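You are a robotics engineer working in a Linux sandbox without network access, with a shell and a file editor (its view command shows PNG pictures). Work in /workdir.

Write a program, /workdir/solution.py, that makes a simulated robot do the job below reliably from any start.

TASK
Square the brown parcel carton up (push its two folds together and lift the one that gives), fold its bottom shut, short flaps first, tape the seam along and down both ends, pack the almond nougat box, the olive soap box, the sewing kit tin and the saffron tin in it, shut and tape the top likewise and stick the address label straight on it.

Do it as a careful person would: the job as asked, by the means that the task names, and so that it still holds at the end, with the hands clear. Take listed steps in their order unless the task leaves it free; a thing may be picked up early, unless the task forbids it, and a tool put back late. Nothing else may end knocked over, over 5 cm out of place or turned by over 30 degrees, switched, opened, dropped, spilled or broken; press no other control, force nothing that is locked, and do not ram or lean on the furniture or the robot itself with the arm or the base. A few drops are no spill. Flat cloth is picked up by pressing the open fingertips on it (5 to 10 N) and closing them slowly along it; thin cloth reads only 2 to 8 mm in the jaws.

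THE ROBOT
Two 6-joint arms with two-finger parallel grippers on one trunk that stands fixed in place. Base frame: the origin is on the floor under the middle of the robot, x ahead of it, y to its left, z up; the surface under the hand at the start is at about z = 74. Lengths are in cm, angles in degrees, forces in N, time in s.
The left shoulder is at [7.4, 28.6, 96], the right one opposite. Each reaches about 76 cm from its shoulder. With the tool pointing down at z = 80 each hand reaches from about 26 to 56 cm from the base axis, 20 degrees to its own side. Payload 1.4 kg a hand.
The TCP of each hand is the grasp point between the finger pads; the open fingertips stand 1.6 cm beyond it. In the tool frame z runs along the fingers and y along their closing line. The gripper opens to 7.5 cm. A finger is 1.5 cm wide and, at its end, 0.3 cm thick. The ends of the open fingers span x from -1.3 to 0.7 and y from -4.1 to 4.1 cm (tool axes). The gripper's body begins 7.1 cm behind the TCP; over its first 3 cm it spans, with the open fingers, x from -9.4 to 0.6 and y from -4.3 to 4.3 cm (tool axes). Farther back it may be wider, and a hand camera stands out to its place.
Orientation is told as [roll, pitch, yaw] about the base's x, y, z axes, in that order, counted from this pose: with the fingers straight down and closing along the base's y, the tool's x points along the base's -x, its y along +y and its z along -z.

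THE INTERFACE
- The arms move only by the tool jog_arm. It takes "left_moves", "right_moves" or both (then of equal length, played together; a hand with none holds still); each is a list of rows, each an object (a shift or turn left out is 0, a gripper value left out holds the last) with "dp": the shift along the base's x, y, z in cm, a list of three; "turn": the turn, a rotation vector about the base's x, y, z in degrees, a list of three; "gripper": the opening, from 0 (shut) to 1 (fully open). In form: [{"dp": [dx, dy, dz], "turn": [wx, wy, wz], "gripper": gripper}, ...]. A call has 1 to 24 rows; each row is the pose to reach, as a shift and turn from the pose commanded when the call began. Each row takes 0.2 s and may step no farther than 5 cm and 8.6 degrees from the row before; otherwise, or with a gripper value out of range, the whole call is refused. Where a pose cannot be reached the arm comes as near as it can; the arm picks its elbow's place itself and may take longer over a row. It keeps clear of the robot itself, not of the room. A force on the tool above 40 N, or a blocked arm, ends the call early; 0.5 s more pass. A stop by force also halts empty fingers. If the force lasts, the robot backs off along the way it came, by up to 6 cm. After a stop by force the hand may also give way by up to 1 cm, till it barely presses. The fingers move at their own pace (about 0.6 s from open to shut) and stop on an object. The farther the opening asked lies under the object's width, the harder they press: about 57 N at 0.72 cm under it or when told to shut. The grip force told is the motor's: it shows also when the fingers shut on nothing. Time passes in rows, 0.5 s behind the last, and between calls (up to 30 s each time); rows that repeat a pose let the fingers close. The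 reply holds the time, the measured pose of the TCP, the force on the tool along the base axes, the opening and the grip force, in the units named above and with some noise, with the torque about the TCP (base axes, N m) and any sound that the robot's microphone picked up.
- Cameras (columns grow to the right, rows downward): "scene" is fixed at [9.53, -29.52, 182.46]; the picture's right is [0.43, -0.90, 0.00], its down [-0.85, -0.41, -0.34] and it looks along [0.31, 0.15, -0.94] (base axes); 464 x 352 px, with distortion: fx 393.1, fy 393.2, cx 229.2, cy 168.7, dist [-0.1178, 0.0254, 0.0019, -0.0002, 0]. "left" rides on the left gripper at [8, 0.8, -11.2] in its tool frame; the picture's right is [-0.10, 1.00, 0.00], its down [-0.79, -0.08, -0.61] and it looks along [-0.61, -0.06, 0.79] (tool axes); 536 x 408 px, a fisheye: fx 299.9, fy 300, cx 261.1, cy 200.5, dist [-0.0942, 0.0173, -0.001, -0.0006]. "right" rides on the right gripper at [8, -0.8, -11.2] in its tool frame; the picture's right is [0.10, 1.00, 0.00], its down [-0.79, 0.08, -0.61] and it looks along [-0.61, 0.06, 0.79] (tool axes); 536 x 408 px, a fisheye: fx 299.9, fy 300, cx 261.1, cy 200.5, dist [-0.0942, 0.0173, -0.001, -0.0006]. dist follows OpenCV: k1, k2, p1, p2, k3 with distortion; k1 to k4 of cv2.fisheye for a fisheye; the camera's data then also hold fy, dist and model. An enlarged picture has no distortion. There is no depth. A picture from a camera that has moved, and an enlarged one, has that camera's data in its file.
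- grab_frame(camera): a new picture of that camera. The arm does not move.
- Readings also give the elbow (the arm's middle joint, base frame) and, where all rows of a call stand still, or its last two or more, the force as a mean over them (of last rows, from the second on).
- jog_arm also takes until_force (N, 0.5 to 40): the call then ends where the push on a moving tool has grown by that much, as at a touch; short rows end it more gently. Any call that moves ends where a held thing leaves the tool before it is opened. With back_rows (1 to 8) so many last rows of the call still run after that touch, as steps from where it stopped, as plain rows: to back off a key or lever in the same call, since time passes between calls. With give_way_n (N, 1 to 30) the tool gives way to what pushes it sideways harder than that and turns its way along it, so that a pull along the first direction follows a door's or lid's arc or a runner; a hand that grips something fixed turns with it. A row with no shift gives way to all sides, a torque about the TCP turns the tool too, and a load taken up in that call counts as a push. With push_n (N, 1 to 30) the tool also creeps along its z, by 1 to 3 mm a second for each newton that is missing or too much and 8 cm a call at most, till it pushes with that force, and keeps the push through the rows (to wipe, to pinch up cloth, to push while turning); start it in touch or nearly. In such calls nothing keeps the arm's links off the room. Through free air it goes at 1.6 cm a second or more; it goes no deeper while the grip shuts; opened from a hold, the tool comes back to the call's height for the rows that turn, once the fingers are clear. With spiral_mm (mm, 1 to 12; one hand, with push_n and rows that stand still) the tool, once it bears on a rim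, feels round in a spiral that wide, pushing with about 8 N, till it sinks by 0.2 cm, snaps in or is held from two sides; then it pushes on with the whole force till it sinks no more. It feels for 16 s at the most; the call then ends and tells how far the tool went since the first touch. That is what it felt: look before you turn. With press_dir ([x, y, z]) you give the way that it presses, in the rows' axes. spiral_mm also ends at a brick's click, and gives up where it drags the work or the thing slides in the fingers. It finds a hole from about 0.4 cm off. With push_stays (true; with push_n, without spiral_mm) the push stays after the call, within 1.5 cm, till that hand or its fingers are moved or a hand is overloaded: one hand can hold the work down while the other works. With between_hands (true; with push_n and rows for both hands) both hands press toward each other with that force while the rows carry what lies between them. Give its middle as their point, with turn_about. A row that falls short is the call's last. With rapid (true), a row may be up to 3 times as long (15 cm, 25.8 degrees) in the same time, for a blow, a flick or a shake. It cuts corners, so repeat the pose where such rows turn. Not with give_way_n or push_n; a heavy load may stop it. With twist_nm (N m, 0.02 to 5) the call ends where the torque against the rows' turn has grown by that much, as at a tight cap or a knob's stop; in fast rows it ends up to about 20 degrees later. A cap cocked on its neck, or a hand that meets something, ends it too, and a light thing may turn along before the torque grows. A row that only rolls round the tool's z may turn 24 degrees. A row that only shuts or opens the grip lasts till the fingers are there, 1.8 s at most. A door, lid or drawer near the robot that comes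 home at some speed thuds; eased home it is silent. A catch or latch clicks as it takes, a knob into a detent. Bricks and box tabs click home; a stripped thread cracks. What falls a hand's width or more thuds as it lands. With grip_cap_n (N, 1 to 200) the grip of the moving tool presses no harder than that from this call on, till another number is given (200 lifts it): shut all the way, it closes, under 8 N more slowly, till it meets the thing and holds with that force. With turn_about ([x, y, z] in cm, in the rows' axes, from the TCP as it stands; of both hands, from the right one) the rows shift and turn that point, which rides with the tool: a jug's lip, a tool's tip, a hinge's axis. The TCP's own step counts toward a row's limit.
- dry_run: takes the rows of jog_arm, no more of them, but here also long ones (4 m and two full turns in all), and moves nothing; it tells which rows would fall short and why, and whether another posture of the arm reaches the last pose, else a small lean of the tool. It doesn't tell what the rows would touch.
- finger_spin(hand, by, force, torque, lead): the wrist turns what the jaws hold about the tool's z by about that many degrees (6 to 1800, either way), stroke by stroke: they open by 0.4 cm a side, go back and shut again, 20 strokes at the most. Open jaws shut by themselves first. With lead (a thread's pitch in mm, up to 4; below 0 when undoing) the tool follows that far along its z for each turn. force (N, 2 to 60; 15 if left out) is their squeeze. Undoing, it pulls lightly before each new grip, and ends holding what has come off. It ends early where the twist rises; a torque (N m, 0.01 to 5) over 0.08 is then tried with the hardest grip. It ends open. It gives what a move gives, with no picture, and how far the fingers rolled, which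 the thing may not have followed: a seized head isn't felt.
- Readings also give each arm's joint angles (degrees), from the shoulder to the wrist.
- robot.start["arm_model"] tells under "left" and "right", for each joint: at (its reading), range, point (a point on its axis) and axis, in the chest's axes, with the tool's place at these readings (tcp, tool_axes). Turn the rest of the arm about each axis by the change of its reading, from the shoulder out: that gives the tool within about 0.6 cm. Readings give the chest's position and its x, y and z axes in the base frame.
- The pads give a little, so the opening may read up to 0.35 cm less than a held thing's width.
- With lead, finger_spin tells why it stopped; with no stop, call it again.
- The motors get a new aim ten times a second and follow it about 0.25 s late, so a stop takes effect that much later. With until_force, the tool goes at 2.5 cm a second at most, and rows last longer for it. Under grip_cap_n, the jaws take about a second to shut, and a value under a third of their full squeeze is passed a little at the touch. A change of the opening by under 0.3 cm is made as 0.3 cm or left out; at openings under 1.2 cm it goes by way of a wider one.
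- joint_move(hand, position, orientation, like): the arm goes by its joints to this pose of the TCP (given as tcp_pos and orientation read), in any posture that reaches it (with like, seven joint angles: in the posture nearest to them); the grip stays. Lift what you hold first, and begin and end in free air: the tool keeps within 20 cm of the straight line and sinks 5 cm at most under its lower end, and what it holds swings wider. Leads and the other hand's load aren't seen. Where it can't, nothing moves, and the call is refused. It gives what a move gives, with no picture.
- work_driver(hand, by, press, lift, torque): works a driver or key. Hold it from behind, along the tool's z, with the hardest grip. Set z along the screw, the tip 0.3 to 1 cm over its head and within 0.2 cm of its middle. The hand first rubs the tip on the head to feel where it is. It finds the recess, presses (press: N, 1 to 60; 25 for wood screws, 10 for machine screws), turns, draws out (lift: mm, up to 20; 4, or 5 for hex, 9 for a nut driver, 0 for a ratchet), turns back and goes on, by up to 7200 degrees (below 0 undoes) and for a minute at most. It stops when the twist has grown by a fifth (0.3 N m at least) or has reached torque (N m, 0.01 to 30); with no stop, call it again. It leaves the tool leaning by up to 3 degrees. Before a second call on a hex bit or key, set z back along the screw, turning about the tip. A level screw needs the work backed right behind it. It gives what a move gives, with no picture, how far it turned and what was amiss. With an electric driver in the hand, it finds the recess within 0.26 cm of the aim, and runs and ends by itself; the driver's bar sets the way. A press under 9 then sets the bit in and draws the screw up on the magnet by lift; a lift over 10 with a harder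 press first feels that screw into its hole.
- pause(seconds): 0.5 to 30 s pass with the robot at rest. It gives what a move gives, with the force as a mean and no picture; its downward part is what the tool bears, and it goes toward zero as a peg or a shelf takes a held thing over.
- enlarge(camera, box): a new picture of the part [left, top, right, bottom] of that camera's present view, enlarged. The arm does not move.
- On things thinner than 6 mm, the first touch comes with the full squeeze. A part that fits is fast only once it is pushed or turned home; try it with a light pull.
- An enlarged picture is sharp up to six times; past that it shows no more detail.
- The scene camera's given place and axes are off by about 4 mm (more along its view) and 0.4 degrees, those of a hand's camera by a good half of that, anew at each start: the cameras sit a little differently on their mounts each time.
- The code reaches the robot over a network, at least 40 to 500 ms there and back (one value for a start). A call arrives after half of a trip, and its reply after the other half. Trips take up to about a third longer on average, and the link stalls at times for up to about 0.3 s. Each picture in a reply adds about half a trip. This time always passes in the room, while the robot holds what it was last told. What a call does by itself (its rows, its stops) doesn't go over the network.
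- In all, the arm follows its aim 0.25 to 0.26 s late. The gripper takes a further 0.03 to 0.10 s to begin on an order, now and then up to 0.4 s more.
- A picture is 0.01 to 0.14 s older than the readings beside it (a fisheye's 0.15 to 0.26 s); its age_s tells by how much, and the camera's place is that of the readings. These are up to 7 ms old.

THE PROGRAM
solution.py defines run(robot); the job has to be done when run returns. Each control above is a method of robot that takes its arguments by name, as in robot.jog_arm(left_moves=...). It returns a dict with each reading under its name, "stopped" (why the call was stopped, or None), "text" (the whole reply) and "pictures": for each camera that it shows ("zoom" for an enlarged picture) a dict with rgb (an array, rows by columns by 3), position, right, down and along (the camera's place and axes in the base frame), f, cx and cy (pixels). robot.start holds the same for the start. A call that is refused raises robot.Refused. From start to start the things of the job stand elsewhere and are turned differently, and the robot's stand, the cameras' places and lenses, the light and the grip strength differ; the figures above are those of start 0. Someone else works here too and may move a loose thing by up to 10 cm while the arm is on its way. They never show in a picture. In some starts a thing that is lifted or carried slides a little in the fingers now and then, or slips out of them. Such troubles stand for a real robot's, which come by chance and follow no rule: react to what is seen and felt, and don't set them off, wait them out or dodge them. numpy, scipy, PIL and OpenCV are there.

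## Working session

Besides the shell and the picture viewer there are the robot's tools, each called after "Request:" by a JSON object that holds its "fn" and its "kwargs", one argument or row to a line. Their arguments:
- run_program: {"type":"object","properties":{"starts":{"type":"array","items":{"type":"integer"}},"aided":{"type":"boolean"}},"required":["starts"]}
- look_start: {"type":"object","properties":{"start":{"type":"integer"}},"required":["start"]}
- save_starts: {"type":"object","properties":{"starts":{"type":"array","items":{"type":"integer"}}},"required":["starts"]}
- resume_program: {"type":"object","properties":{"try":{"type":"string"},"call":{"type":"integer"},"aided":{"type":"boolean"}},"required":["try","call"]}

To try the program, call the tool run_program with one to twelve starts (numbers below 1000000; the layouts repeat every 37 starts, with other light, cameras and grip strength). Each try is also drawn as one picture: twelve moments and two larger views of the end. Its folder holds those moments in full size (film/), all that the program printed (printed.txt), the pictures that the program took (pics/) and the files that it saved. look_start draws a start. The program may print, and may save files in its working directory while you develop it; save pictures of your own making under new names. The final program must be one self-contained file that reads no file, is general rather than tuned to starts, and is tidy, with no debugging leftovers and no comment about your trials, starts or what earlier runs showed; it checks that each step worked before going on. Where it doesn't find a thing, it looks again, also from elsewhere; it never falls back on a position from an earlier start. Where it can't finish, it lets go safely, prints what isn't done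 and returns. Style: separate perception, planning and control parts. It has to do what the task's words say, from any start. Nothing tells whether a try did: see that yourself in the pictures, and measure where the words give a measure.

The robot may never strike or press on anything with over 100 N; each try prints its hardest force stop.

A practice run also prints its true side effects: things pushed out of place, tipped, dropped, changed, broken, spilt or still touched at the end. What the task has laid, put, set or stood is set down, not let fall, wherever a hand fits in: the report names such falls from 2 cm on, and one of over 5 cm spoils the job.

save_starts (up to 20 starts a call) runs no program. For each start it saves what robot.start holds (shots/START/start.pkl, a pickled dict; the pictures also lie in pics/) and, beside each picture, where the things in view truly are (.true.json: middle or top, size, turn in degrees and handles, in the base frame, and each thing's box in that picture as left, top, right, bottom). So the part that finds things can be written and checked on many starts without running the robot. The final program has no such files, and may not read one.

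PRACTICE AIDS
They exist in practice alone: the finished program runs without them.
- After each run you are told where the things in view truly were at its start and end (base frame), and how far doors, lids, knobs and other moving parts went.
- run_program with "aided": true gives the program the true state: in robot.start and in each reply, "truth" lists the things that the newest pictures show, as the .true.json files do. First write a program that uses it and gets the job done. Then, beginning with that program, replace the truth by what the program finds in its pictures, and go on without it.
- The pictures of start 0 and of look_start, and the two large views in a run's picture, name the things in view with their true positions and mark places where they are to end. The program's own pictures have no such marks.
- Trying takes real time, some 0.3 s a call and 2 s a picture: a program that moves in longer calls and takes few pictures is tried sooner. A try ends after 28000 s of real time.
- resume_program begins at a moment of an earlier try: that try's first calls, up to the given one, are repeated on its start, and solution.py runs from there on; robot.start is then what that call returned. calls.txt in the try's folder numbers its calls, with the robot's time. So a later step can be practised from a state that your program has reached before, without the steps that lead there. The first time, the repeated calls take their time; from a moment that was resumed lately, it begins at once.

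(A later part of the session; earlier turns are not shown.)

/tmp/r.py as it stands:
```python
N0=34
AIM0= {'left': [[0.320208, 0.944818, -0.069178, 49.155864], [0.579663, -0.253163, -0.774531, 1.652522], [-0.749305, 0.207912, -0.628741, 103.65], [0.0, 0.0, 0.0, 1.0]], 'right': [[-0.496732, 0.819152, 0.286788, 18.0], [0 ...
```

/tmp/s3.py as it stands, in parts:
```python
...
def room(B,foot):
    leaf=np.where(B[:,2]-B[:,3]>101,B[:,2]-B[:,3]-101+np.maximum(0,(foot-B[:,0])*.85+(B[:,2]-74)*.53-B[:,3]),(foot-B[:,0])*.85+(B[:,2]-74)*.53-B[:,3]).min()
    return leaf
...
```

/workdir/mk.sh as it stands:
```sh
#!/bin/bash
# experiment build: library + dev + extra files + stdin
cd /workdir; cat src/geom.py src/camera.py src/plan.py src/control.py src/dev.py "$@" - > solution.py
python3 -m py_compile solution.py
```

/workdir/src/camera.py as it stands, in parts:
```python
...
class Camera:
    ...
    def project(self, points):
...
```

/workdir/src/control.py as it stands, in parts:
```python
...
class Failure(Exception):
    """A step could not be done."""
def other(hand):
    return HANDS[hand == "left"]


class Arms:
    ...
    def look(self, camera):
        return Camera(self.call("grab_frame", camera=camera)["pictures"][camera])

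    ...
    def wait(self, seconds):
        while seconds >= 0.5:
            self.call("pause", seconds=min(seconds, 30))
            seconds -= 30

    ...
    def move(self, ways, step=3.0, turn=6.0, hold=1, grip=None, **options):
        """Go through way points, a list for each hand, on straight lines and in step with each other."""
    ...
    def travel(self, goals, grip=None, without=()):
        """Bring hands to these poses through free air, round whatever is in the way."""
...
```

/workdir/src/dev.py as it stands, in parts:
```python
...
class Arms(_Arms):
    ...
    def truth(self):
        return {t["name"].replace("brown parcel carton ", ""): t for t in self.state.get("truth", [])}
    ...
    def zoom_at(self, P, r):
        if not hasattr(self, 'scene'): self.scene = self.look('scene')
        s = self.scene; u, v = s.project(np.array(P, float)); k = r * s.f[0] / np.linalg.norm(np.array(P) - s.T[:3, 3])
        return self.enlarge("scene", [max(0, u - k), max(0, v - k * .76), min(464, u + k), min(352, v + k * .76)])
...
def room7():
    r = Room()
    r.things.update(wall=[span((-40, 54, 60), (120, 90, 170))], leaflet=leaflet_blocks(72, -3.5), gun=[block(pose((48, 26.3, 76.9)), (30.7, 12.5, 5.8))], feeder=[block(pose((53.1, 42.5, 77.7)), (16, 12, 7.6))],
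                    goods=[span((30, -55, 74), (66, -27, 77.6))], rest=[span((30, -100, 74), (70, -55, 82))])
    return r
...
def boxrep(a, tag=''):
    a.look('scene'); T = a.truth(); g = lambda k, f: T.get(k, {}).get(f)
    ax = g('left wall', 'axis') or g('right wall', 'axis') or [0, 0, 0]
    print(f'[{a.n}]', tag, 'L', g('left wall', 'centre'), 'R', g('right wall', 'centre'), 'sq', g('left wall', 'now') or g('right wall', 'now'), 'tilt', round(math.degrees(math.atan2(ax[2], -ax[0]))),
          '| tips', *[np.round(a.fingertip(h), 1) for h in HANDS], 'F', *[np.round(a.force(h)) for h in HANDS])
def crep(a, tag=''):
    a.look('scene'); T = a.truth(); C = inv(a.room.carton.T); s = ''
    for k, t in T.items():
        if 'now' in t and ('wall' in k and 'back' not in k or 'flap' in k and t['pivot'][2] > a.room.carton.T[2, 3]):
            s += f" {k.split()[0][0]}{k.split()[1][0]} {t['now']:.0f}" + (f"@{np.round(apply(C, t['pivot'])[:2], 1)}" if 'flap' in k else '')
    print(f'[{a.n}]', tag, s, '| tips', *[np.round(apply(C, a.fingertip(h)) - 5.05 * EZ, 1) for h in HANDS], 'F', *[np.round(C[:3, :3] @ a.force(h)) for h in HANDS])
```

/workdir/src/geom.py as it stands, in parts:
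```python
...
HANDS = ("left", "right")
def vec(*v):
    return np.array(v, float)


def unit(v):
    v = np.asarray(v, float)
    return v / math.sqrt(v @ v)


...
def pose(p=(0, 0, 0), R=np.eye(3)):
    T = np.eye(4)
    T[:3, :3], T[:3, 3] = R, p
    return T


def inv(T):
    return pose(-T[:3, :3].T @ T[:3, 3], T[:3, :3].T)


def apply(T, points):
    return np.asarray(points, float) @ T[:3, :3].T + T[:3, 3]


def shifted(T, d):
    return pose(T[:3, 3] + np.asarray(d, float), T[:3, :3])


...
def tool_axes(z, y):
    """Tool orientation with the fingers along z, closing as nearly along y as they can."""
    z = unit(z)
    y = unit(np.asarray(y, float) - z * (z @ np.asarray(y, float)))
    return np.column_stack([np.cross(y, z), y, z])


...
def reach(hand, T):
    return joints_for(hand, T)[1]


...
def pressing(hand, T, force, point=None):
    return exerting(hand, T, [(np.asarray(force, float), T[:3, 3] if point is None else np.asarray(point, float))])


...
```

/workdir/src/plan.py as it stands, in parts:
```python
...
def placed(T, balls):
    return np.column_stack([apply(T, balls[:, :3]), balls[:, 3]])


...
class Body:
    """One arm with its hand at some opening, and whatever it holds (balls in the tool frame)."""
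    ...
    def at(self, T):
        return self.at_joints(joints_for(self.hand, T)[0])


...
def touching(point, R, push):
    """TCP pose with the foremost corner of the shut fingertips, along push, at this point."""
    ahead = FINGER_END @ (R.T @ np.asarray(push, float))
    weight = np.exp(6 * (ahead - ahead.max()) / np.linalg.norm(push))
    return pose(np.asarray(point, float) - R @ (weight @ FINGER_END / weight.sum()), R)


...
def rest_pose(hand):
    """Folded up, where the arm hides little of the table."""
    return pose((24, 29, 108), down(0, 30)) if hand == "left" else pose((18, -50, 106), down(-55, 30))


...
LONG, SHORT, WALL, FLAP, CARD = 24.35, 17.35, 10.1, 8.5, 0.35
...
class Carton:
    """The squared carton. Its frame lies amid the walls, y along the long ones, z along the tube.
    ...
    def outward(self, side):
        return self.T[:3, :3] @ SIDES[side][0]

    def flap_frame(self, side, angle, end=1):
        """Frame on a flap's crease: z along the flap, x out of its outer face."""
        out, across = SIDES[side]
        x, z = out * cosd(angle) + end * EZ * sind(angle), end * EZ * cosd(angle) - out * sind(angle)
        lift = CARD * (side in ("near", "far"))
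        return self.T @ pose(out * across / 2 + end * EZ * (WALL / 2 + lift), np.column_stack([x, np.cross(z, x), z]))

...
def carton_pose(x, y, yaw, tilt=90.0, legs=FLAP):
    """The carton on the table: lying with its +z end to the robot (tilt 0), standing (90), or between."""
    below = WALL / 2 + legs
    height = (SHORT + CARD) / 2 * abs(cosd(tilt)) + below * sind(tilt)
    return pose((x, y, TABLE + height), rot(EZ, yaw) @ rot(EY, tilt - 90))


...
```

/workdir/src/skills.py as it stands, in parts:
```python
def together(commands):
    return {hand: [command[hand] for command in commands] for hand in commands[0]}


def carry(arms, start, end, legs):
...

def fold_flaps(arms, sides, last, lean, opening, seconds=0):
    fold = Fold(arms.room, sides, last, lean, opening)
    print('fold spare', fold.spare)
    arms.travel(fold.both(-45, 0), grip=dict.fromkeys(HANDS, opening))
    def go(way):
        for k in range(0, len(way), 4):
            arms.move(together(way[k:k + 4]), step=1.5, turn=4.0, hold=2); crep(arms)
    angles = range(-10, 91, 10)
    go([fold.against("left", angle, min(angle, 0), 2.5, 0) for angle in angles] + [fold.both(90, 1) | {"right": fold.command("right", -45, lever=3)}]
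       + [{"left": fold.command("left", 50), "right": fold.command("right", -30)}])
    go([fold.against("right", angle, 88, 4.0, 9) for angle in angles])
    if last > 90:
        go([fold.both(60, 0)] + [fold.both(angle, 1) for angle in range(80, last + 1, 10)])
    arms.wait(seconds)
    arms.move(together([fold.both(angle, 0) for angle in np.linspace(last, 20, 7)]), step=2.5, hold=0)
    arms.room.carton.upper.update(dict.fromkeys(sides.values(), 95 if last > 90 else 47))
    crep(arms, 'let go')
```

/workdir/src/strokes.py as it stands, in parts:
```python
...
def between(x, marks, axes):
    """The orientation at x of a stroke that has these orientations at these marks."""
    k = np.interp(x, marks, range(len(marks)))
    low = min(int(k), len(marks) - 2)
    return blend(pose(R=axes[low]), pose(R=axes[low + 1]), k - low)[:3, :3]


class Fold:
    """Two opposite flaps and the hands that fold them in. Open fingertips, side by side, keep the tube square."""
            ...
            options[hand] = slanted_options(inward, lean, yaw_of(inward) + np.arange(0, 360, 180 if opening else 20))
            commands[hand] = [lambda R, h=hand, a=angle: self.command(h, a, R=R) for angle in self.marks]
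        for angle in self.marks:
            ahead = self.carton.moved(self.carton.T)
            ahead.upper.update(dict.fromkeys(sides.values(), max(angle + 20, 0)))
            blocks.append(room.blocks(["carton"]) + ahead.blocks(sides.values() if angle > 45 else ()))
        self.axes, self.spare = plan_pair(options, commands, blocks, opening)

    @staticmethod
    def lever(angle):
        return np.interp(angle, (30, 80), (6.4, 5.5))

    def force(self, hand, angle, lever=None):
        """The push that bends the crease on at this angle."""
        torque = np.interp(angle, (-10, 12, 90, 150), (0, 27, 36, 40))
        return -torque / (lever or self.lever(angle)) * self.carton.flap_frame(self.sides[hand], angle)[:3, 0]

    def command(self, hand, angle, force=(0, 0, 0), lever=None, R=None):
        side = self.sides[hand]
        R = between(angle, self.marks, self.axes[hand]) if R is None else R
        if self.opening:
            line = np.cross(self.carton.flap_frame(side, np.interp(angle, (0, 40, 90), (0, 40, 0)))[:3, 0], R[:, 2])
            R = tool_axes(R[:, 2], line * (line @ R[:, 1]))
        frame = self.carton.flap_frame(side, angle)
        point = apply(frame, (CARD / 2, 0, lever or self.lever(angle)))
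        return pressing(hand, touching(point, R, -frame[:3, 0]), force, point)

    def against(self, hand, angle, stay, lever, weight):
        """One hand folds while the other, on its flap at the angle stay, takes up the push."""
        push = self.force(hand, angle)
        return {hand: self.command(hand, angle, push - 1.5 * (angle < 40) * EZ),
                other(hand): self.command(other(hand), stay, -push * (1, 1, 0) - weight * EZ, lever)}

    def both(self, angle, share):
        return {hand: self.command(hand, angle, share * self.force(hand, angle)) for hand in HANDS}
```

```bash
cd /workdir; python3 - <<'EOF'
s=open('/workdir/src/strokes.py').read()
s=s[:s.index('    @staticmethod\n    def lever')]
s+='''    @staticmethod
    def lever(angle):
        return np.interp(angle, (30, 80), (6.3, 5.5))

    def force(self, hand, angle):
        """The push that bends the crease on at this angle."""
        torque = np.interp(angle, (-10, 12, 90, 150), (0, 30, 36, 40))
        return -torque / self.lever(angle) * self.carton.flap_frame(self.sides[hand], angle)[:3, 0]

    def command(self, hand, angle, force=(0, 0, 0), lever=None, R=None):
        side = self.sides[hand]
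        R = between(angle, self.marks, self.axes[hand]) if R is None else R
        if self.opening:
            line = np.cross(self.carton.flap_frame(side, np.interp(angle, (0, 40, 90), (0, 40, 0)))[:3, 0], R[:, 2])
            R = tool_axes(R[:, 2], line * (line @ R[:, 1]))
        frame = self.carton.flap_frame(side, angle)
        point = apply(frame, (CARD / 2, 0, lever or self.lever(angle)))
        return pressing(hand, touching(point, R, -frame[:3, 0]), force, point)

    def both(self, angle, share):
        return {hand: self.command(hand, angle, share * self.force(hand, angle)) for hand in HANDS}

    def contact(self, hand, T, angle):
        """How far inside and above its flap's crease a hand at T touches."""
        push = -self.carton.flap_frame(self.sides[hand], angle)[:3, 0]
        point = T[:3, 3] - touching((0, 0, 0), T[:3, :3], push)[:3, 3] + CARD / 2 * push
        out, _, up = apply(inv(self.carton.flap_frame(self.sides[hand], 0)), point)
        return -out, up
'''
open('/workdir/src/strokes.py','w').write(s)
s=open('/workdir/src/skills.py').read()
s=s[:s.index('def fold_flaps')]
s+='''def break_crease(arms, fold, hand, brace_height):
    """Fold one flap in, following it as it gives, while the other hand backs the opposite wall."""
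    brace, inward = other(hand), -fold.carton.outward(fold.sides[hand])
    backing = lambda force: fold.command(brace, 0, -force * inward, brace_height)
    arms.move(together([fold.both(-30, 0), {hand: fold.command(hand, -30), brace: shifted(backing(0), 2 * inward)},
                        {hand: fold.command(hand, 0), brace: backing(0)}]), step=2.0, turn=4.0, hold=0)
    angle, shift, effort = 0.0, 0.0, 1.0
    for _ in range(16):
        push = effort * fold.force(hand, angle + 12)
        arms.move({hand: [shifted(fold.command(hand, min(angle + 20, 95), push), shift * inward)],
                   brace: [backing(push @ inward)]}, step=1.2, turn=3.0)
        shift = -fold.contact(brace, arms.at(brace), 0)[0]
        inside, height = fold.contact(hand, arms.at(hand), angle + 10)
        before, angle = angle, math.degrees(math.atan2(inside - shift, height))
        print(f'  {angle:.0f} r{math.hypot(inside-shift,height):.1f} s{shift:.1f} e{effort:.1f}', end=';')
        effort *= 1.15 if angle < before + 7 else 1.0
        if angle > 78:
            break
    crep(arms)
    arms.move({hand: [shifted(fold.command(hand, a), shift * inward) for a in (60, 30, 0, -30)],
               brace: [shifted(backing(0), (shift + 2) * inward)]}, step=2.5, turn=5.0, hold=0)
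    return angle > 78


def fold_flaps(arms, sides, last, lean, opening, seconds=0):
    fold = Fold(arms.room, sides, last, lean, opening)
    print('fold spare', fold.spare)
    arms.travel(fold.both(-45, 0), grip=dict.fromkeys(HANDS, opening))
    if not (break_crease(arms, fold, "left", 1.5) and break_crease(arms, fold, "right", -1.5)): raise Failure('fold')
    way = [fold.both(-30, 0), fold.both(0, 0), fold.both(35, 0)] + [fold.both(angle, min((angle - 40) / 45, 1)) for angle in range(50, last + 1, 10)]
    for k in range(0, len(way), 5):
        arms.move(together(way[k:k + 5]), step=1.5, turn=4.0, hold=2); crep(arms)
    arms.wait(seconds)
    arms.move(together([fold.both(angle, 0) for angle in np.linspace(last, 20, 7)]), step=2.5, hold=0)
    arms.room.carton.upper.update(dict.fromkeys(sides.values(), 95 if last > 90 else 47))
    crep(arms, 'let go')
'''
open('/workdir/src/skills.py','w').write(s)
EOF
./mk.sh src/strokes.py src/skills.py /tmp/r.py <<'EOF'
def run(robot):
    a=Arms(robot,room7()); a.room.carton=Carton(carton_pose(41.5,1.2,-16))
    fold_flaps(a,dict(left='left',right='right'),150,28,7.5)
    if a.truth()['left bottom flap']['now']<80 or a.truth()['right bottom flap']['now']<80: return
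    carry(a,(41.5,1.2,-16,90),(39,1,-45,90),FLAP)
    fold_flaps(a,dict(left='near',right='far'),90,35,0); boxrep(a)
EOF
```

```text
(no output)
```

Request:
{"fn": "resume_program", "kwargs": {
  "try": "090_start7",
  "call": 34,
  "aided": true
}}

```text
start 7: the program ran to its end; ended at 127 s after 34 calls; force stops 0; side effects: none; picture: runs/092_start7/film.png
truly, at the start (base frame, cm): brown parcel carton middle [46.0, 4.5, 74.2], turned -90.0 degrees; almond nougat box middle [60.4, -43.7, 75.3], turned -1.0 degrees; brown parcel carton inside top [41.5, 4.5, 82.8], turned -90.0 degrees; olive soap box middle [39.0, -31.2, 75.7], turned -88.0 degrees; sewing kit tin middle [51.2, -30.5, 75.2], turned -71.0 degrees; saffron tin middle [36.4, -46.7, 75.2], turned -98.0 degrees; address label middle [50.5, 42.5, 81.5], turned -90.0 degrees; drawer front panel middle [38.3, -70.0, 77.6], turned -90.0 degrees; softener insert middle [42.5, -53.6, 75.9], turned -87.0 degrees; label feeder middle [53.1, 42.5, 77.7], turned -90.0 degrees; liquid detergent gate middle [55.0, -54.0, 76.8], turned -85.0 degrees; red tape gun middle [49.4, 26.5, 76.9], turned 0.0 degrees; soap drawer body middle [54.6, -70.0, 76.4], turned -90.0 degrees; bleach insert middle [41.5, -85.9, 75.9], turned -94.0 degrees; brown parcel carton left bottom flap middle [37.0, 8.0, 74.9], turned to 0.0 degrees (shut 90.0, open 0.0); brown parcel carton left wall middle [46.0, 8.0, 74.9], turned to 2.0 degrees (shut 90.0, open 0.0)
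truly, at the end (base frame, cm): brown parcel carton middle [33.5, 4.8, 87.6], turned -86.0 degrees; almond nougat box middle [60.4, -43.7, 75.3], turned -1.0 degrees; brown parcel carton inside top [42.2, 5.3, 92.1], turned -86.0 degrees; olive soap box middle [39.0, -31.2, 75.7], turned -88.0 degrees; sewing kit tin middle [51.2, -30.5, 75.2], turned -71.0 degrees; saffron tin middle [36.4, -46.7, 75.2], turned -98.0 degrees; address label middle [50.5, 42.5, 81.5], turned -90.0 degrees; brown parcel carton right bottom flap middle [42.7, -9.6, 96.5], turned to 14.7 degrees (shut 90.0, open 0.0); brown parcel carton left bottom flap middle [40.3, 12.3, 96.4], turned to 19.9 degrees (shut 90.0, open 0.0); brown parcel carton right wall middle [42.3, -10.6, 87.6], turned to 63.8 degrees (shut 90.0, open 0.0); brown parcel carton left wall middle [40.8, 13.7, 87.6], turned to 63.8 degrees (shut 90.0, open 0.0); brown parcel carton front bottom flap middle [32.8, 4.7, 97.0], turned to -9.3 degrees (shut 90.0, open 0.0); brown parcel carton back bottom flap middle [50.0, -1.6, 97.0], turned to -5.2 degrees (shut 90.0, open 0.0); brown parcel carton back wall middle [49.6, -1.7, 87.6], turned to 116.2 degrees (shut 90.0, open 0.0); brown parcel carton left top flap middle [40.8, 13.7, 78.7], turned to -0.0 degrees (shut 90.0, open 0.0); brown parcel carton right top flap middle [42.2, -10.7, 78.7], turned to -1.3 degrees (shut 90.0, open 0.0)
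truly, parts that move: brown parcel carton left bottom flap turns from 90 (shut) to 0 (open) degrees: 0 at the start, -0.1 to 42.6 on the way, 19.9 at the end; brown parcel carton left wall turns from 90 (shut) to 0 (open) degrees: 2 at the start, 2 to 88.1 on the way, 63.8 at the end; brown parcel carton back bottom flap turns from 90 (shut) to 0 (open) degrees: 1.5 at the start, -16.2 to 1.5 on the way, -5.2 at the end; brown parcel carton back wall turns from 90 (shut) to 0 (open) degrees: 100.5 at the start, 91.9 to 120.1 on the way, 116.2 at the end; brown parcel carton front bottom flap turns from 90 (shut) to 0 (open) degrees: 0.1 at the start, -23.8 to 0.1 on the way, -9.3 at the end; brown parcel carton right bottom flap turns from 90 (shut) to 0 (open) degrees: -0 at the start, -0 to 32.5 on the way, 14.7 at the end; brown parcel carton right wall turns from 90 (shut) to 0 (open) degrees: 79.5 at the start, 59.9 to 88.1 on the way, 63.8 at the end; brown parcel carton back top flap turns from 90 (shut) to 0 (open) degrees: 0 at the start, 0 to 6.6 on the way, 6.6 at the end
fold spare 1.4037389967479277
  28 r6.9 s-0.9 e1.0;  42 r4.8 s-0.8 e1.0;  52 r4.0 s-0.3 e1.0;  59 r3.4 s0.4 e1.0;  70 r2.3 s0.9 e1.0;  101 r1.3 s1.0 e1.0;[44]   rb 18@[  0.2 -14.7] lb 23@[-1.2  9.6] lw 84 rw 84 bb 0@[ 8.1 -3. ] fb -0@[-9.1 -2.2] | tips [0.1 9.2 0.2] [  0.1 -14.3   1.4] F [-4. 10.  6.] [ 1. -5.  3.]
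  31 r7.0 s-1.1 e1.0;  46 r5.7 s-1.0 e1.0;  58 r4.5 s-0.5 e1.0;  65 r3.3 s-0.1 e1.0;  67 r2.6 s0.1 e1.0;  67 r2.5 s0.1 e1.1;  68 r2.5 s0.2 e1.3;  70 r2.4 s0.2 e1.5;  70 r2.3 s0.2 e1.7;  71 r2.3 s0.1 e2.0;  72 r2.3 s0.1 e2.3;  81 r2.0 s0.2 e2.7;[59]   rb 21@[ 4.9 -9.8] lw 67 lb 28@[-3.6 12.9] rw 67 bb -7@[9.3 1.3] fb -11@[-8.   1.8] | tips [-0.4 13.4 -1.9] [ 0.2 -9.2  0.8] F [1. 5. 1.] [  1. -12.  22.]
[62]   rb 20@[  4.7 -11.1] lb 22@[-4.2 11.6] rw 65 lw 65 fb -8@[-8.4  0.7] bb -7@[ 8.9 -0.3] | tips [-0.3  9.9  3.5] [ 0.3 -9.8  2.7] F [-2.  6.  4.] [-0. -7.  2.]
[64]   rb 20@[  5.5 -10.8] lb 24@[-4.5 11.3] lw 60 rw 60 bb -12@[ 9.2 -0.4] fb -15@[-8.1  1. ] | tips [-0.2 10.7  0.6] [ 0.8 -9.8  1.2] F [-2.  8. 15.] [ 4. -8. 22.]
[66]   rb 32@[  6.  -10.5] lw 60 lb 43@[-3.8 11.7] rw 60 bb -16@[ 9.8 -0.1] fb -24@[-7.4  1.3] | tips [ 0.1 12.5 -1.8] [  1.6 -10.9  -1. ] F [-0.  2. 14.] [-1. -4. 17.]
[68] let go  rb 15@[  4.  -11.1] lb 20@[-4.1 11.8] rw 64 lw 64 fb -9@[-8.7  1.3] bb -5@[ 8.6 -0.6] | tips [ 0.2 11.2  5.2] [ -0.1 -11.1   5.3] F [-3. -1. -2.] [ 0.  2. -0.]
```

```bash
cd /workdir; ./mk.sh src/strokes.py src/skills.py /tmp/r.py <<'EOF'
def run(robot):
    a=Arms(robot,room7()); a.room.carton=Carton(carton_pose(41.5,1.2,-16))
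    s=a.look('scene'); P=vec(40,-32,112); v=unit(s.T[:3,3]-P)
    z=unit(np.cross(v,np.cross(vec(1,.2,0),v)))
    ims=[]
    for y in (v,np.cross(v,z)):
        R=max((tool_axes(z,y),tool_axes(z,-y)),key=lambda R:reach('right',pose(P,R)))
        a.travel({'right':pose(P,R),'left':rest_pose('left')},grip={'right':7.5})
        c=a.zoom_at(apply(a.at('right'),(-2,0,-6)),16); im=np.ascontiguousarray(c.rgb[...,::-1]); im=cv2.resize(im,None,fx=1.6,fy=1.6,interpolation=cv2.INTER_CUBIC)
        im=(255*(im/255.)**.6).astype(np.uint8)
        for b in placed(a.at('right'),Body('right',7.5).tool):
            u=c.project(b[:3])*1.6; cv2.circle(im,tuple(int(k) for k in u),max(2,int(b[3]*1.6*c.f[0]/np.linalg.norm(b[:3]-c.T[:3,3]))),(0,0,255),1)
        ims.append(im)
    cv2.imwrite('hand.png',np.hstack(ims))
EOF
```

```text
(no output)
```

Request:
{"fn": "resume_program", "kwargs": {
  "try": "090_start7",
  "call": 34,
  "aided": true
}}

```text
start 7: the program ran to its end; ended at 83 s after 6 calls; force stops 0; side effects: none; picture: runs/093_start7/film.png
truly, at the start (base frame, cm): brown parcel carton middle [46.0, 4.5, 74.2], turned -90.0 degrees; almond nougat box middle [60.4, -43.7, 75.3], turned -1.0 degrees; brown parcel carton inside top [41.5, 4.5, 82.8], turned -90.0 degrees; olive soap box middle [39.0, -31.2, 75.7], turned -88.0 degrees; sewing kit tin middle [51.2, -30.5, 75.2], turned -71.0 degrees; saffron tin middle [36.4, -46.7, 75.2], turned -98.0 degrees; address label middle [50.5, 42.5, 81.5], turned -90.0 degrees; drawer front panel middle [38.3, -70.0, 77.6], turned -90.0 degrees; softener insert middle [42.5, -53.6, 75.9], turned -87.0 degrees; label feeder middle [53.1, 42.5, 77.7], turned -90.0 degrees; liquid detergent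 gate middle [55.0, -54.0, 76.8], turned -85.0 degrees; red tape gun middle [49.4, 26.5, 76.9], turned 0.0 degrees; soap drawer body middle [54.6, -70.0, 76.4], turned -90.0 degrees; bleach insert middle [41.5, -85.9, 75.9], turned -94.0 degrees; brown parcel carton left bottom flap middle [37.0, 8.0, 74.9], turned to 0.0 degrees (shut 90.0, open 0.0); brown parcel carton left wall middle [46.0, 8.0, 74.9], turned to 2.0 degrees (shut 90.0, open 0.0)
truly, at the end (base frame, cm): brown parcel carton middle [34.4, 5.3, 87.6], turned -108.0 degrees; almond nougat box middle [60.4, -43.7, 75.3], turned -1.0 degrees; brown parcel carton inside top [42.6, 2.5, 92.1], turned -108.0 degrees; olive soap box middle [39.0, -31.2, 75.7], turned -88.0 degrees; sewing kit tin middle [51.2, -30.5, 75.2], turned -71.0 degrees; saffron tin middle [36.4, -46.7, 75.2], turned -98.0 degrees; address label middle [50.5, 42.5, 81.5], turned -90.0 degrees; brown parcel carton right bottom flap middle [38.1, -10.4, 96.6], turned to -0.0 degrees (shut 90.0, open 0.0); brown parcel carton front bottom flap middle [34.4, 5.3, 97.0], turned to 0.1 degrees (shut 90.0, open 0.0); brown parcel carton left bottom flap middle [45.9, 12.7, 96.6], turned to -0.1 degrees (shut 90.0, open 0.0); brown parcel carton right wall middle [38.1, -10.4, 87.6], turned to 79.5 degrees (shut 90.0, open 0.0); brown parcel carton left wall middle [45.9, 12.7, 87.6], turned to 79.5 degrees (shut 90.0, open 0.0); brown parcel carton back bottom flap middle [49.5, -3.0, 97.0], turned to 1.5 degrees (shut 90.0, open 0.0); brown parcel carton back wall middle [49.6, -3.0, 87.6], turned to 100.5 degrees (shut 90.0, open 0.0); brown parcel carton right top flap middle [38.1, -10.4, 78.7], turned to -0.1 degrees (shut 90.0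, open 0.0); brown parcel carton left top flap middle [45.9, 12.7, 78.7], turned to -0.0 degrees (shut 90.0, open 0.0)
truly, parts that move: brown parcel carton left bottom flap turns from 90 (shut) to 0 (open) degrees: 0 at the start, -0.1 to 0 on the way, -0.1 at the end; brown parcel carton left wall turns from 90 (shut) to 0 (open) degrees: 2 at the start, 2 to 79.5 on the way, 79.5 at the end; brown parcel carton back bottom flap turns from 90 (shut) to 0 (open) degrees: 1.5 at the start, 1.5 to 1.5 on the way, 1.5 at the end; brown parcel carton back wall turns from 90 (shut) to 0 (open) degrees: 100.5 at the start, 100.5 to 100.5 on the way, 100.5 at the end; brown parcel carton front bottom flap turns from 90 (shut) to 0 (open) degrees: 0.1 at the start, 0.1 to 0.1 on the way, 0.1 at the end; brown parcel carton right bottom flap turns from 90 (shut) to 0 (open) degrees: -0 at the start, -0 to -0 on the way, -0 at the end; brown parcel carton right wall turns from 90 (shut) to 0 (open) degrees: 79.5 at the start, 79.5 to 79.5 on the way, 79.5 at the end; brown parcel carton back top flap turns from 90 (shut) to 0 (open) degrees: 0 at the start, 0 to 0 on the way, 0 at the end
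```

View /workdir/runs/093_start7/hand.png

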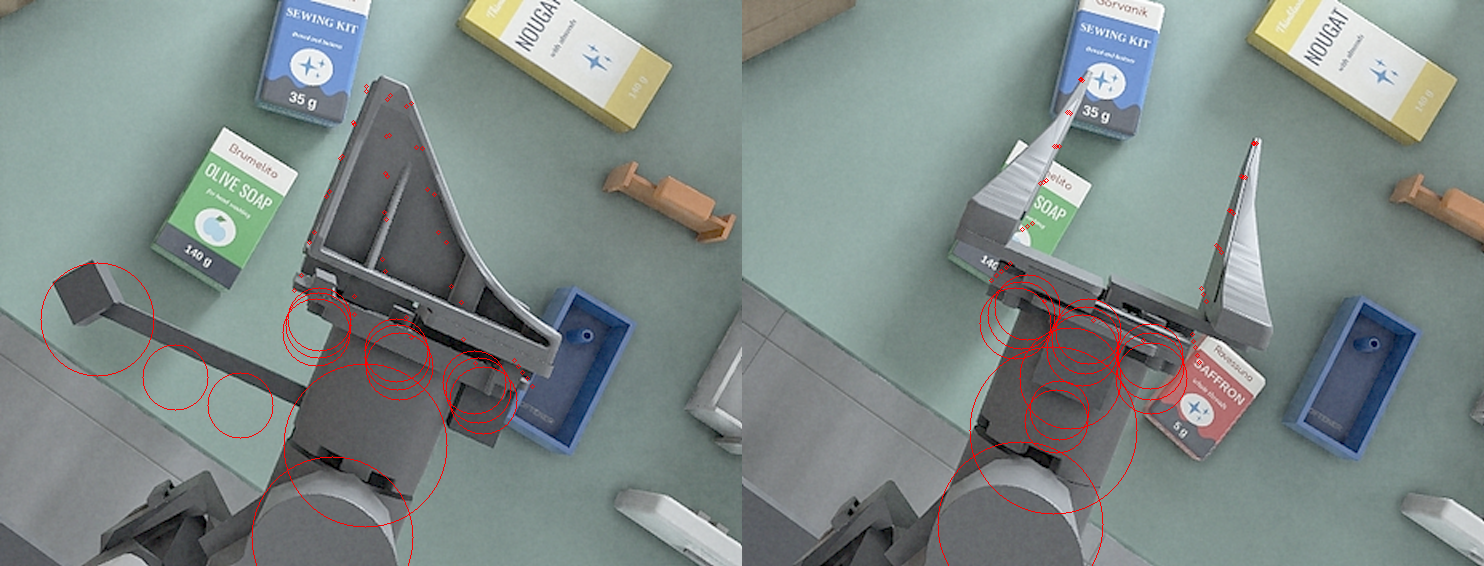

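```bash
cd /workdir && ls && cat mk.sh && wc -l src/*.py && cat src/geom.py src/camera.py
```

```text
__pycache__
mk.sh
mont.py
pics
res.py
runs
shots
solution.py
src
start0
v
#!/bin/bash
# experiment build: library + dev + extra files + stdin
cd /workdir; cat src/geom.py src/camera.py src/plan.py src/control.py src/dev.py "$@" - > solution.py
python3 -m py_compile solution.py
   56 src/camera.py
  147 src/control.py
   63 src/dev.py
  203 src/dev0.py
   19 src/e_flap.py
   25 src/e_gun.py
   13 src/e_roll.py
   28 src/e_sq.py
   35 src/e_square.py
   15 src/e_tip.py
   22 src/e_up.py
  198 src/geom.py
  227 src/plan.py
   92 src/skills.py
  134 src/strokes.py
 1277 total
import itertools
import math

import cv2
import numpy as np
from scipy import ndimage, optimize
from scipy.sparse.csgraph import dijkstra
from scipy.spatial.distance import cdist
from scipy.spatial.transform import Rotation

# ======================================================================================
# Geometry: poses are 4x4 matrices in the base frame, lengths in cm, angles in degrees
# ======================================================================================

TABLE = 74.0
EX, EY, EZ = np.eye(3)
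TOOL_DOWN = np.diag([-1.0, 1.0, -1.0])
HANDS = ("left", "right")


def vec(*v):
    return np.array(v, float)


def unit(v):
    v = np.asarray(v, float)
    return v / math.sqrt(v @ v)


def sind(a):
    return np.sin(np.radians(a))


def cosd(a):
    return np.cos(np.radians(a))


def wrap(a, period=360.0):
    return (a + period / 2) % period - period / 2


def rot(axis, angle):
    x, y, z = unit(axis)
    c, s = math.cos(math.radians(angle)), math.sin(math.radians(angle))
    v = 1 - c
    return np.array([[c + x * x * v, x * y * v - z * s, x * z * v + y * s],
                     [y * x * v + z * s, c + y * y * v, y * z * v - x * s],
                     [z * x * v - y * s, z * y * v + x * s, c + z * z * v]])


def from_rotvec(w):
    return Rotation.from_rotvec(w, degrees=True).as_matrix()


def rotvec(R):
    return Rotation.from_matrix(R).as_rotvec(degrees=True)


def pose(p=(0, 0, 0), R=np.eye(3)):
    T = np.eye(4)
    T[:3, :3], T[:3, 3] = R, p
    return T


def inv(T):
    return pose(-T[:3, :3].T @ T[:3, 3], T[:3, :3].T)


def apply(T, points):
    return np.asarray(points, float) @ T[:3, :3].T + T[:3, 3]


def shifted(T, d):
    return pose(T[:3, 3] + np.asarray(d, float), T[:3, :3])


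def turn_about(point, axis, angle):
    R = rot(axis, angle)
    return pose(np.asarray(point, float) - R @ np.asarray(point, float), R)


def blend(A, B, s):
    w = rotvec(B[:3, :3] @ A[:3, :3].T)
    return pose(A[:3, 3] + s * (B[:3, 3] - A[:3, 3]), from_rotvec(s * w) @ A[:3, :3])


def apart(A, B):
    """Distance and angle between two poses."""
    return np.linalg.norm(A[:3, 3] - B[:3, 3]), np.linalg.norm(rotvec(B[:3, :3] @ A[:3, :3].T))


def tool_axes(z, y):
    """Tool orientation with the fingers along z, closing as nearly along y as they can."""
    z = unit(z)
    y = unit(np.asarray(y, float) - z * (z @ np.asarray(y, float)))
    return np.column_stack([np.cross(y, z), y, z])


def down(yaw=0.0, lean=0.0, side=0.0):
    """Fingers down at this yaw; lean swings them away from the camera's side, side to the left."""
    return rot(EZ, yaw) @ rot(EX, side) @ rot(EY, -lean) @ TOOL_DOWN


def yaw_of(v):
    return math.degrees(math.atan2(v[1], v[0]))


def heading(yaw):
    return vec(cosd(yaw), sind(yaw), 0.0)


# ======================================================================================
# Arm kinematics. Joints: base yaw, shoulder, elbow, wrist pitch, wrist yaw, roll
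# ======================================================================================

ARM_FOOT = {"left": vec(6, 30, 96), "right": vec(6, -30, 96)}
MIRROR = {"left": -1.0, "right": 1.0}
JOINT_LOW = vec(-148, -88, 2, -88, 2, -118)
JOINT_HIGH = vec(173, 118, 175, 88, 178, 118)
SHOULDER_OUT, UPPER_ARM, FOREARM, WRIST_LINK = 2.0, 26.4, (24.5, 6.0), 7.4
WRIST_TO_TCP = vec(4.4, 0.0, 16.63)
FLANGE_AXES = np.array([[0.0, 0, 1], [0, 1, 0], [-1, 0, 0]])


def arm_frames(hand, q):
    """Frames at the foot, shoulder, elbow, wrist pitch joint, wrist centre and TCP."""
    m = MIRROR[hand]
    foot = pose(ARM_FOOT[hand], rot(EZ, m * q[0]))
    shoulder = foot @ pose((SHOULDER_OUT, 0, 0), rot(EY, q[1]))
    elbow = shoulder @ pose((0, 0, UPPER_ARM), rot(EY, q[2] - 90))
    pitch = elbow @ pose((FOREARM[0], 0, FOREARM[1]), rot(EY, q[3]))
    wrist = pitch @ pose((WRIST_LINK, 0, 0), rot(EZ, -m * (q[4] - 90)))
    tcp = wrist @ pose(R=rot(EX, m * q[5]) @ FLANGE_AXES) @ pose(WRIST_TO_TCP)
    return foot, shoulder, elbow, pitch, wrist, tcp


def joints_for(hand, T):
    """Elbow-up joint angles for a TCP pose and their least distance to a limit (below 0: out of reach)."""
    m = MIRROR[hand]
    w = T[:3, 3] - T[:3, :3] @ WRIST_TO_TCP - ARM_FOOT[hand]
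    a = math.atan2(w[1], w[0])
    c, s = math.cos(a), math.sin(a)
    R = np.array([[c, s, 0], [-s, c, 0], [0, 0, 1]]) @ T[:3, :3]
    z = R[:, 2]
    swing = math.asin(max(-1.0, min(1.0, z[1])))
    phi = math.atan2(-z[2], z[0])
    if phi < -math.pi / 2:
        phi += 2 * math.pi
    up = vec(math.sin(phi), 0, math.cos(phi))
    roll = math.atan2(R[:, 1] @ up, -R[:, 0] @ up)
    r = math.hypot(w[0], w[1]) - SHOULDER_OUT - WRIST_LINK * math.cos(phi)
    h = w[2] + WRIST_LINK * math.sin(phi)
    fore, d = math.hypot(*FOREARM), math.hypot(r, h)
    spare = UPPER_ARM + fore - d
    bend = math.acos(max(-1.0, min(1.0, (d * d - UPPER_ARM ** 2 - fore ** 2) / (2 * UPPER_ARM * fore))))
    q2 = math.atan2(r, h) - math.atan2(fore * math.sin(bend), UPPER_ARM + fore * math.cos(bend))
    q3 = bend + math.atan2(FOREARM[1], FOREARM[0])
    q = np.degrees([m * a, q2, q3, phi - q2 - q3 + math.pi / 2, math.pi / 2 - m * swing, m * roll])
    return q, min(np.min(q - JOINT_LOW), np.min(JOINT_HIGH - q), spare * 6.0)


def reach(hand, T):
    return joints_for(hand, T)[1]


JOINT_STIFFNESS = vec(80, 80, 80, 10, 10, 10)


def jacobian(hand, q):
    """Maps joint turns (rad) to the TCP's shift (m) and turn (rad)."""
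    m = MIRROR[hand]
    foot, shoulder, elbow, pitch, wrist, tcp = arm_frames(hand, q)
    joints = [(foot, m * EZ), (shoulder, EY), (elbow, EY), (pitch, EY), (wrist, -m * EZ), (wrist, m * EX)]
    J = np.zeros((6, 6))
    for i, (T, a) in enumerate(joints):
        J[3:, i] = T[:3, :3] @ a
        J[:3, i] = np.cross(J[3:, i], tcp[:3, 3] - T[:3, 3]) / 100
    return J


def exerting(hand, T, loads):
    """The pose to command so that the soft arm stands at T while it exerts these (force, point) loads."""
    if not loads:
        return T
    q = joints_for(hand, T)[0]
    wrench = sum(np.concatenate([force, np.cross((point - T[:3, 3]) / 100, force)]) for force, point in loads)
    bent = q + np.degrees(jacobian(hand, q).T @ wrench / JOINT_STIFFNESS)
    return arm_frames(hand, bent)[-1] @ inv(arm_frames(hand, q)[-1]) @ T


def pressing(hand, T, force, point=None):
    return exerting(hand, T, [(np.asarray(force, float), T[:3, 3] if point is None else np.asarray(point, float))])


def joint_path(hand, A, B, count=12):
    """Poses from A to B along which every joint turns steadily."""
    qa, qb = joints_for(hand, A)[0], joints_for(hand, B)[0]
    return [arm_frames(hand, qa + (qb - qa) * k / count)[-1] for k in range(1, count)] + [B]


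# ======================================================================================
# Perception
# ======================================================================================

class Camera:
    """A picture with its camera model."""

    def __init__(self, data):
        self.rgb = np.asarray(data["rgb"], np.uint8) if "rgb" in data else None
        self.T = pose(data["position"], Rotation.from_matrix(
            np.column_stack([data["right"], data["down"], data["along"]])).as_matrix())
        self.f = vec(data["f"], data.get("fy", data["f"]))
        self.c = vec(data["cx"], data["cy"])
        self.dist = np.array(data.get("dist", [0.0] * 5), float)
        self.fisheye = data.get("model") == "fisheye"

    def project(self, points):
        p = apply(inv(self.T), points)
        k = self.dist
        if self.fisheye:
            r = np.maximum(np.hypot(p[..., 0], p[..., 1]), 1e-9)
            t = np.minimum(np.arctan2(r, p[..., 2]), 1.6)
            t2 = t * t
            xy = p[..., :2] * (t * (1 + t2 * (k[0] + t2 * (k[1] + t2 * (k[2] + t2 * k[3])))) / r)[..., None]
        else:
            z = np.maximum(p[..., 2], 1e-3)
            x, y = p[..., 0] / z, p[..., 1] / z
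            r2 = np.minimum(x * x + y * y, 1.5)
            s = 1 + r2 * (k[0] + r2 * (k[1] + r2 * k[4]))
            xy = np.stack([x * s + 2 * k[2] * x * y + k[3] * (r2 + 2 * x * x),
                           y * s + k[2] * (r2 + 2 * y * y) + 2 * k[3] * x * y], -1)
        return xy * self.f + self.c

    def rays(self, pixels):
        pixels = np.asarray(pixels, float)
        xy = (pixels - self.c) / self.f
        k = self.dist
        if self.fisheye:
            r = np.maximum(np.linalg.norm(xy, axis=-1), 1e-9)
            t = r.copy()
            for _ in range(12):
                t2 = t * t
                t = np.minimum(r / (1 + t2 * (k[0] + t2 * (k[1] + t2 * (k[2] + t2 * k[3])))), 1.6)
            d = np.concatenate([xy * (np.sin(t) / r)[..., None], np.cos(t)[..., None]], -1)
        else:
            K = np.eye(3)
            xy = cv2.undistortPoints(xy.reshape(-1, 1, 2), K, k).reshape(xy.shape)
            d = np.concatenate([xy, np.ones_like(xy[..., :1])], -1)
            d /= np.linalg.norm(d, axis=-1, keepdims=True)
        return d @ self.T[:3, :3].T

    def on_plane(self, pixels, z):
        d = self.rays(pixels)
        return self.T[:3, 3] + d * ((z - self.T[2, 3]) / d[..., 2])[..., None]
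```

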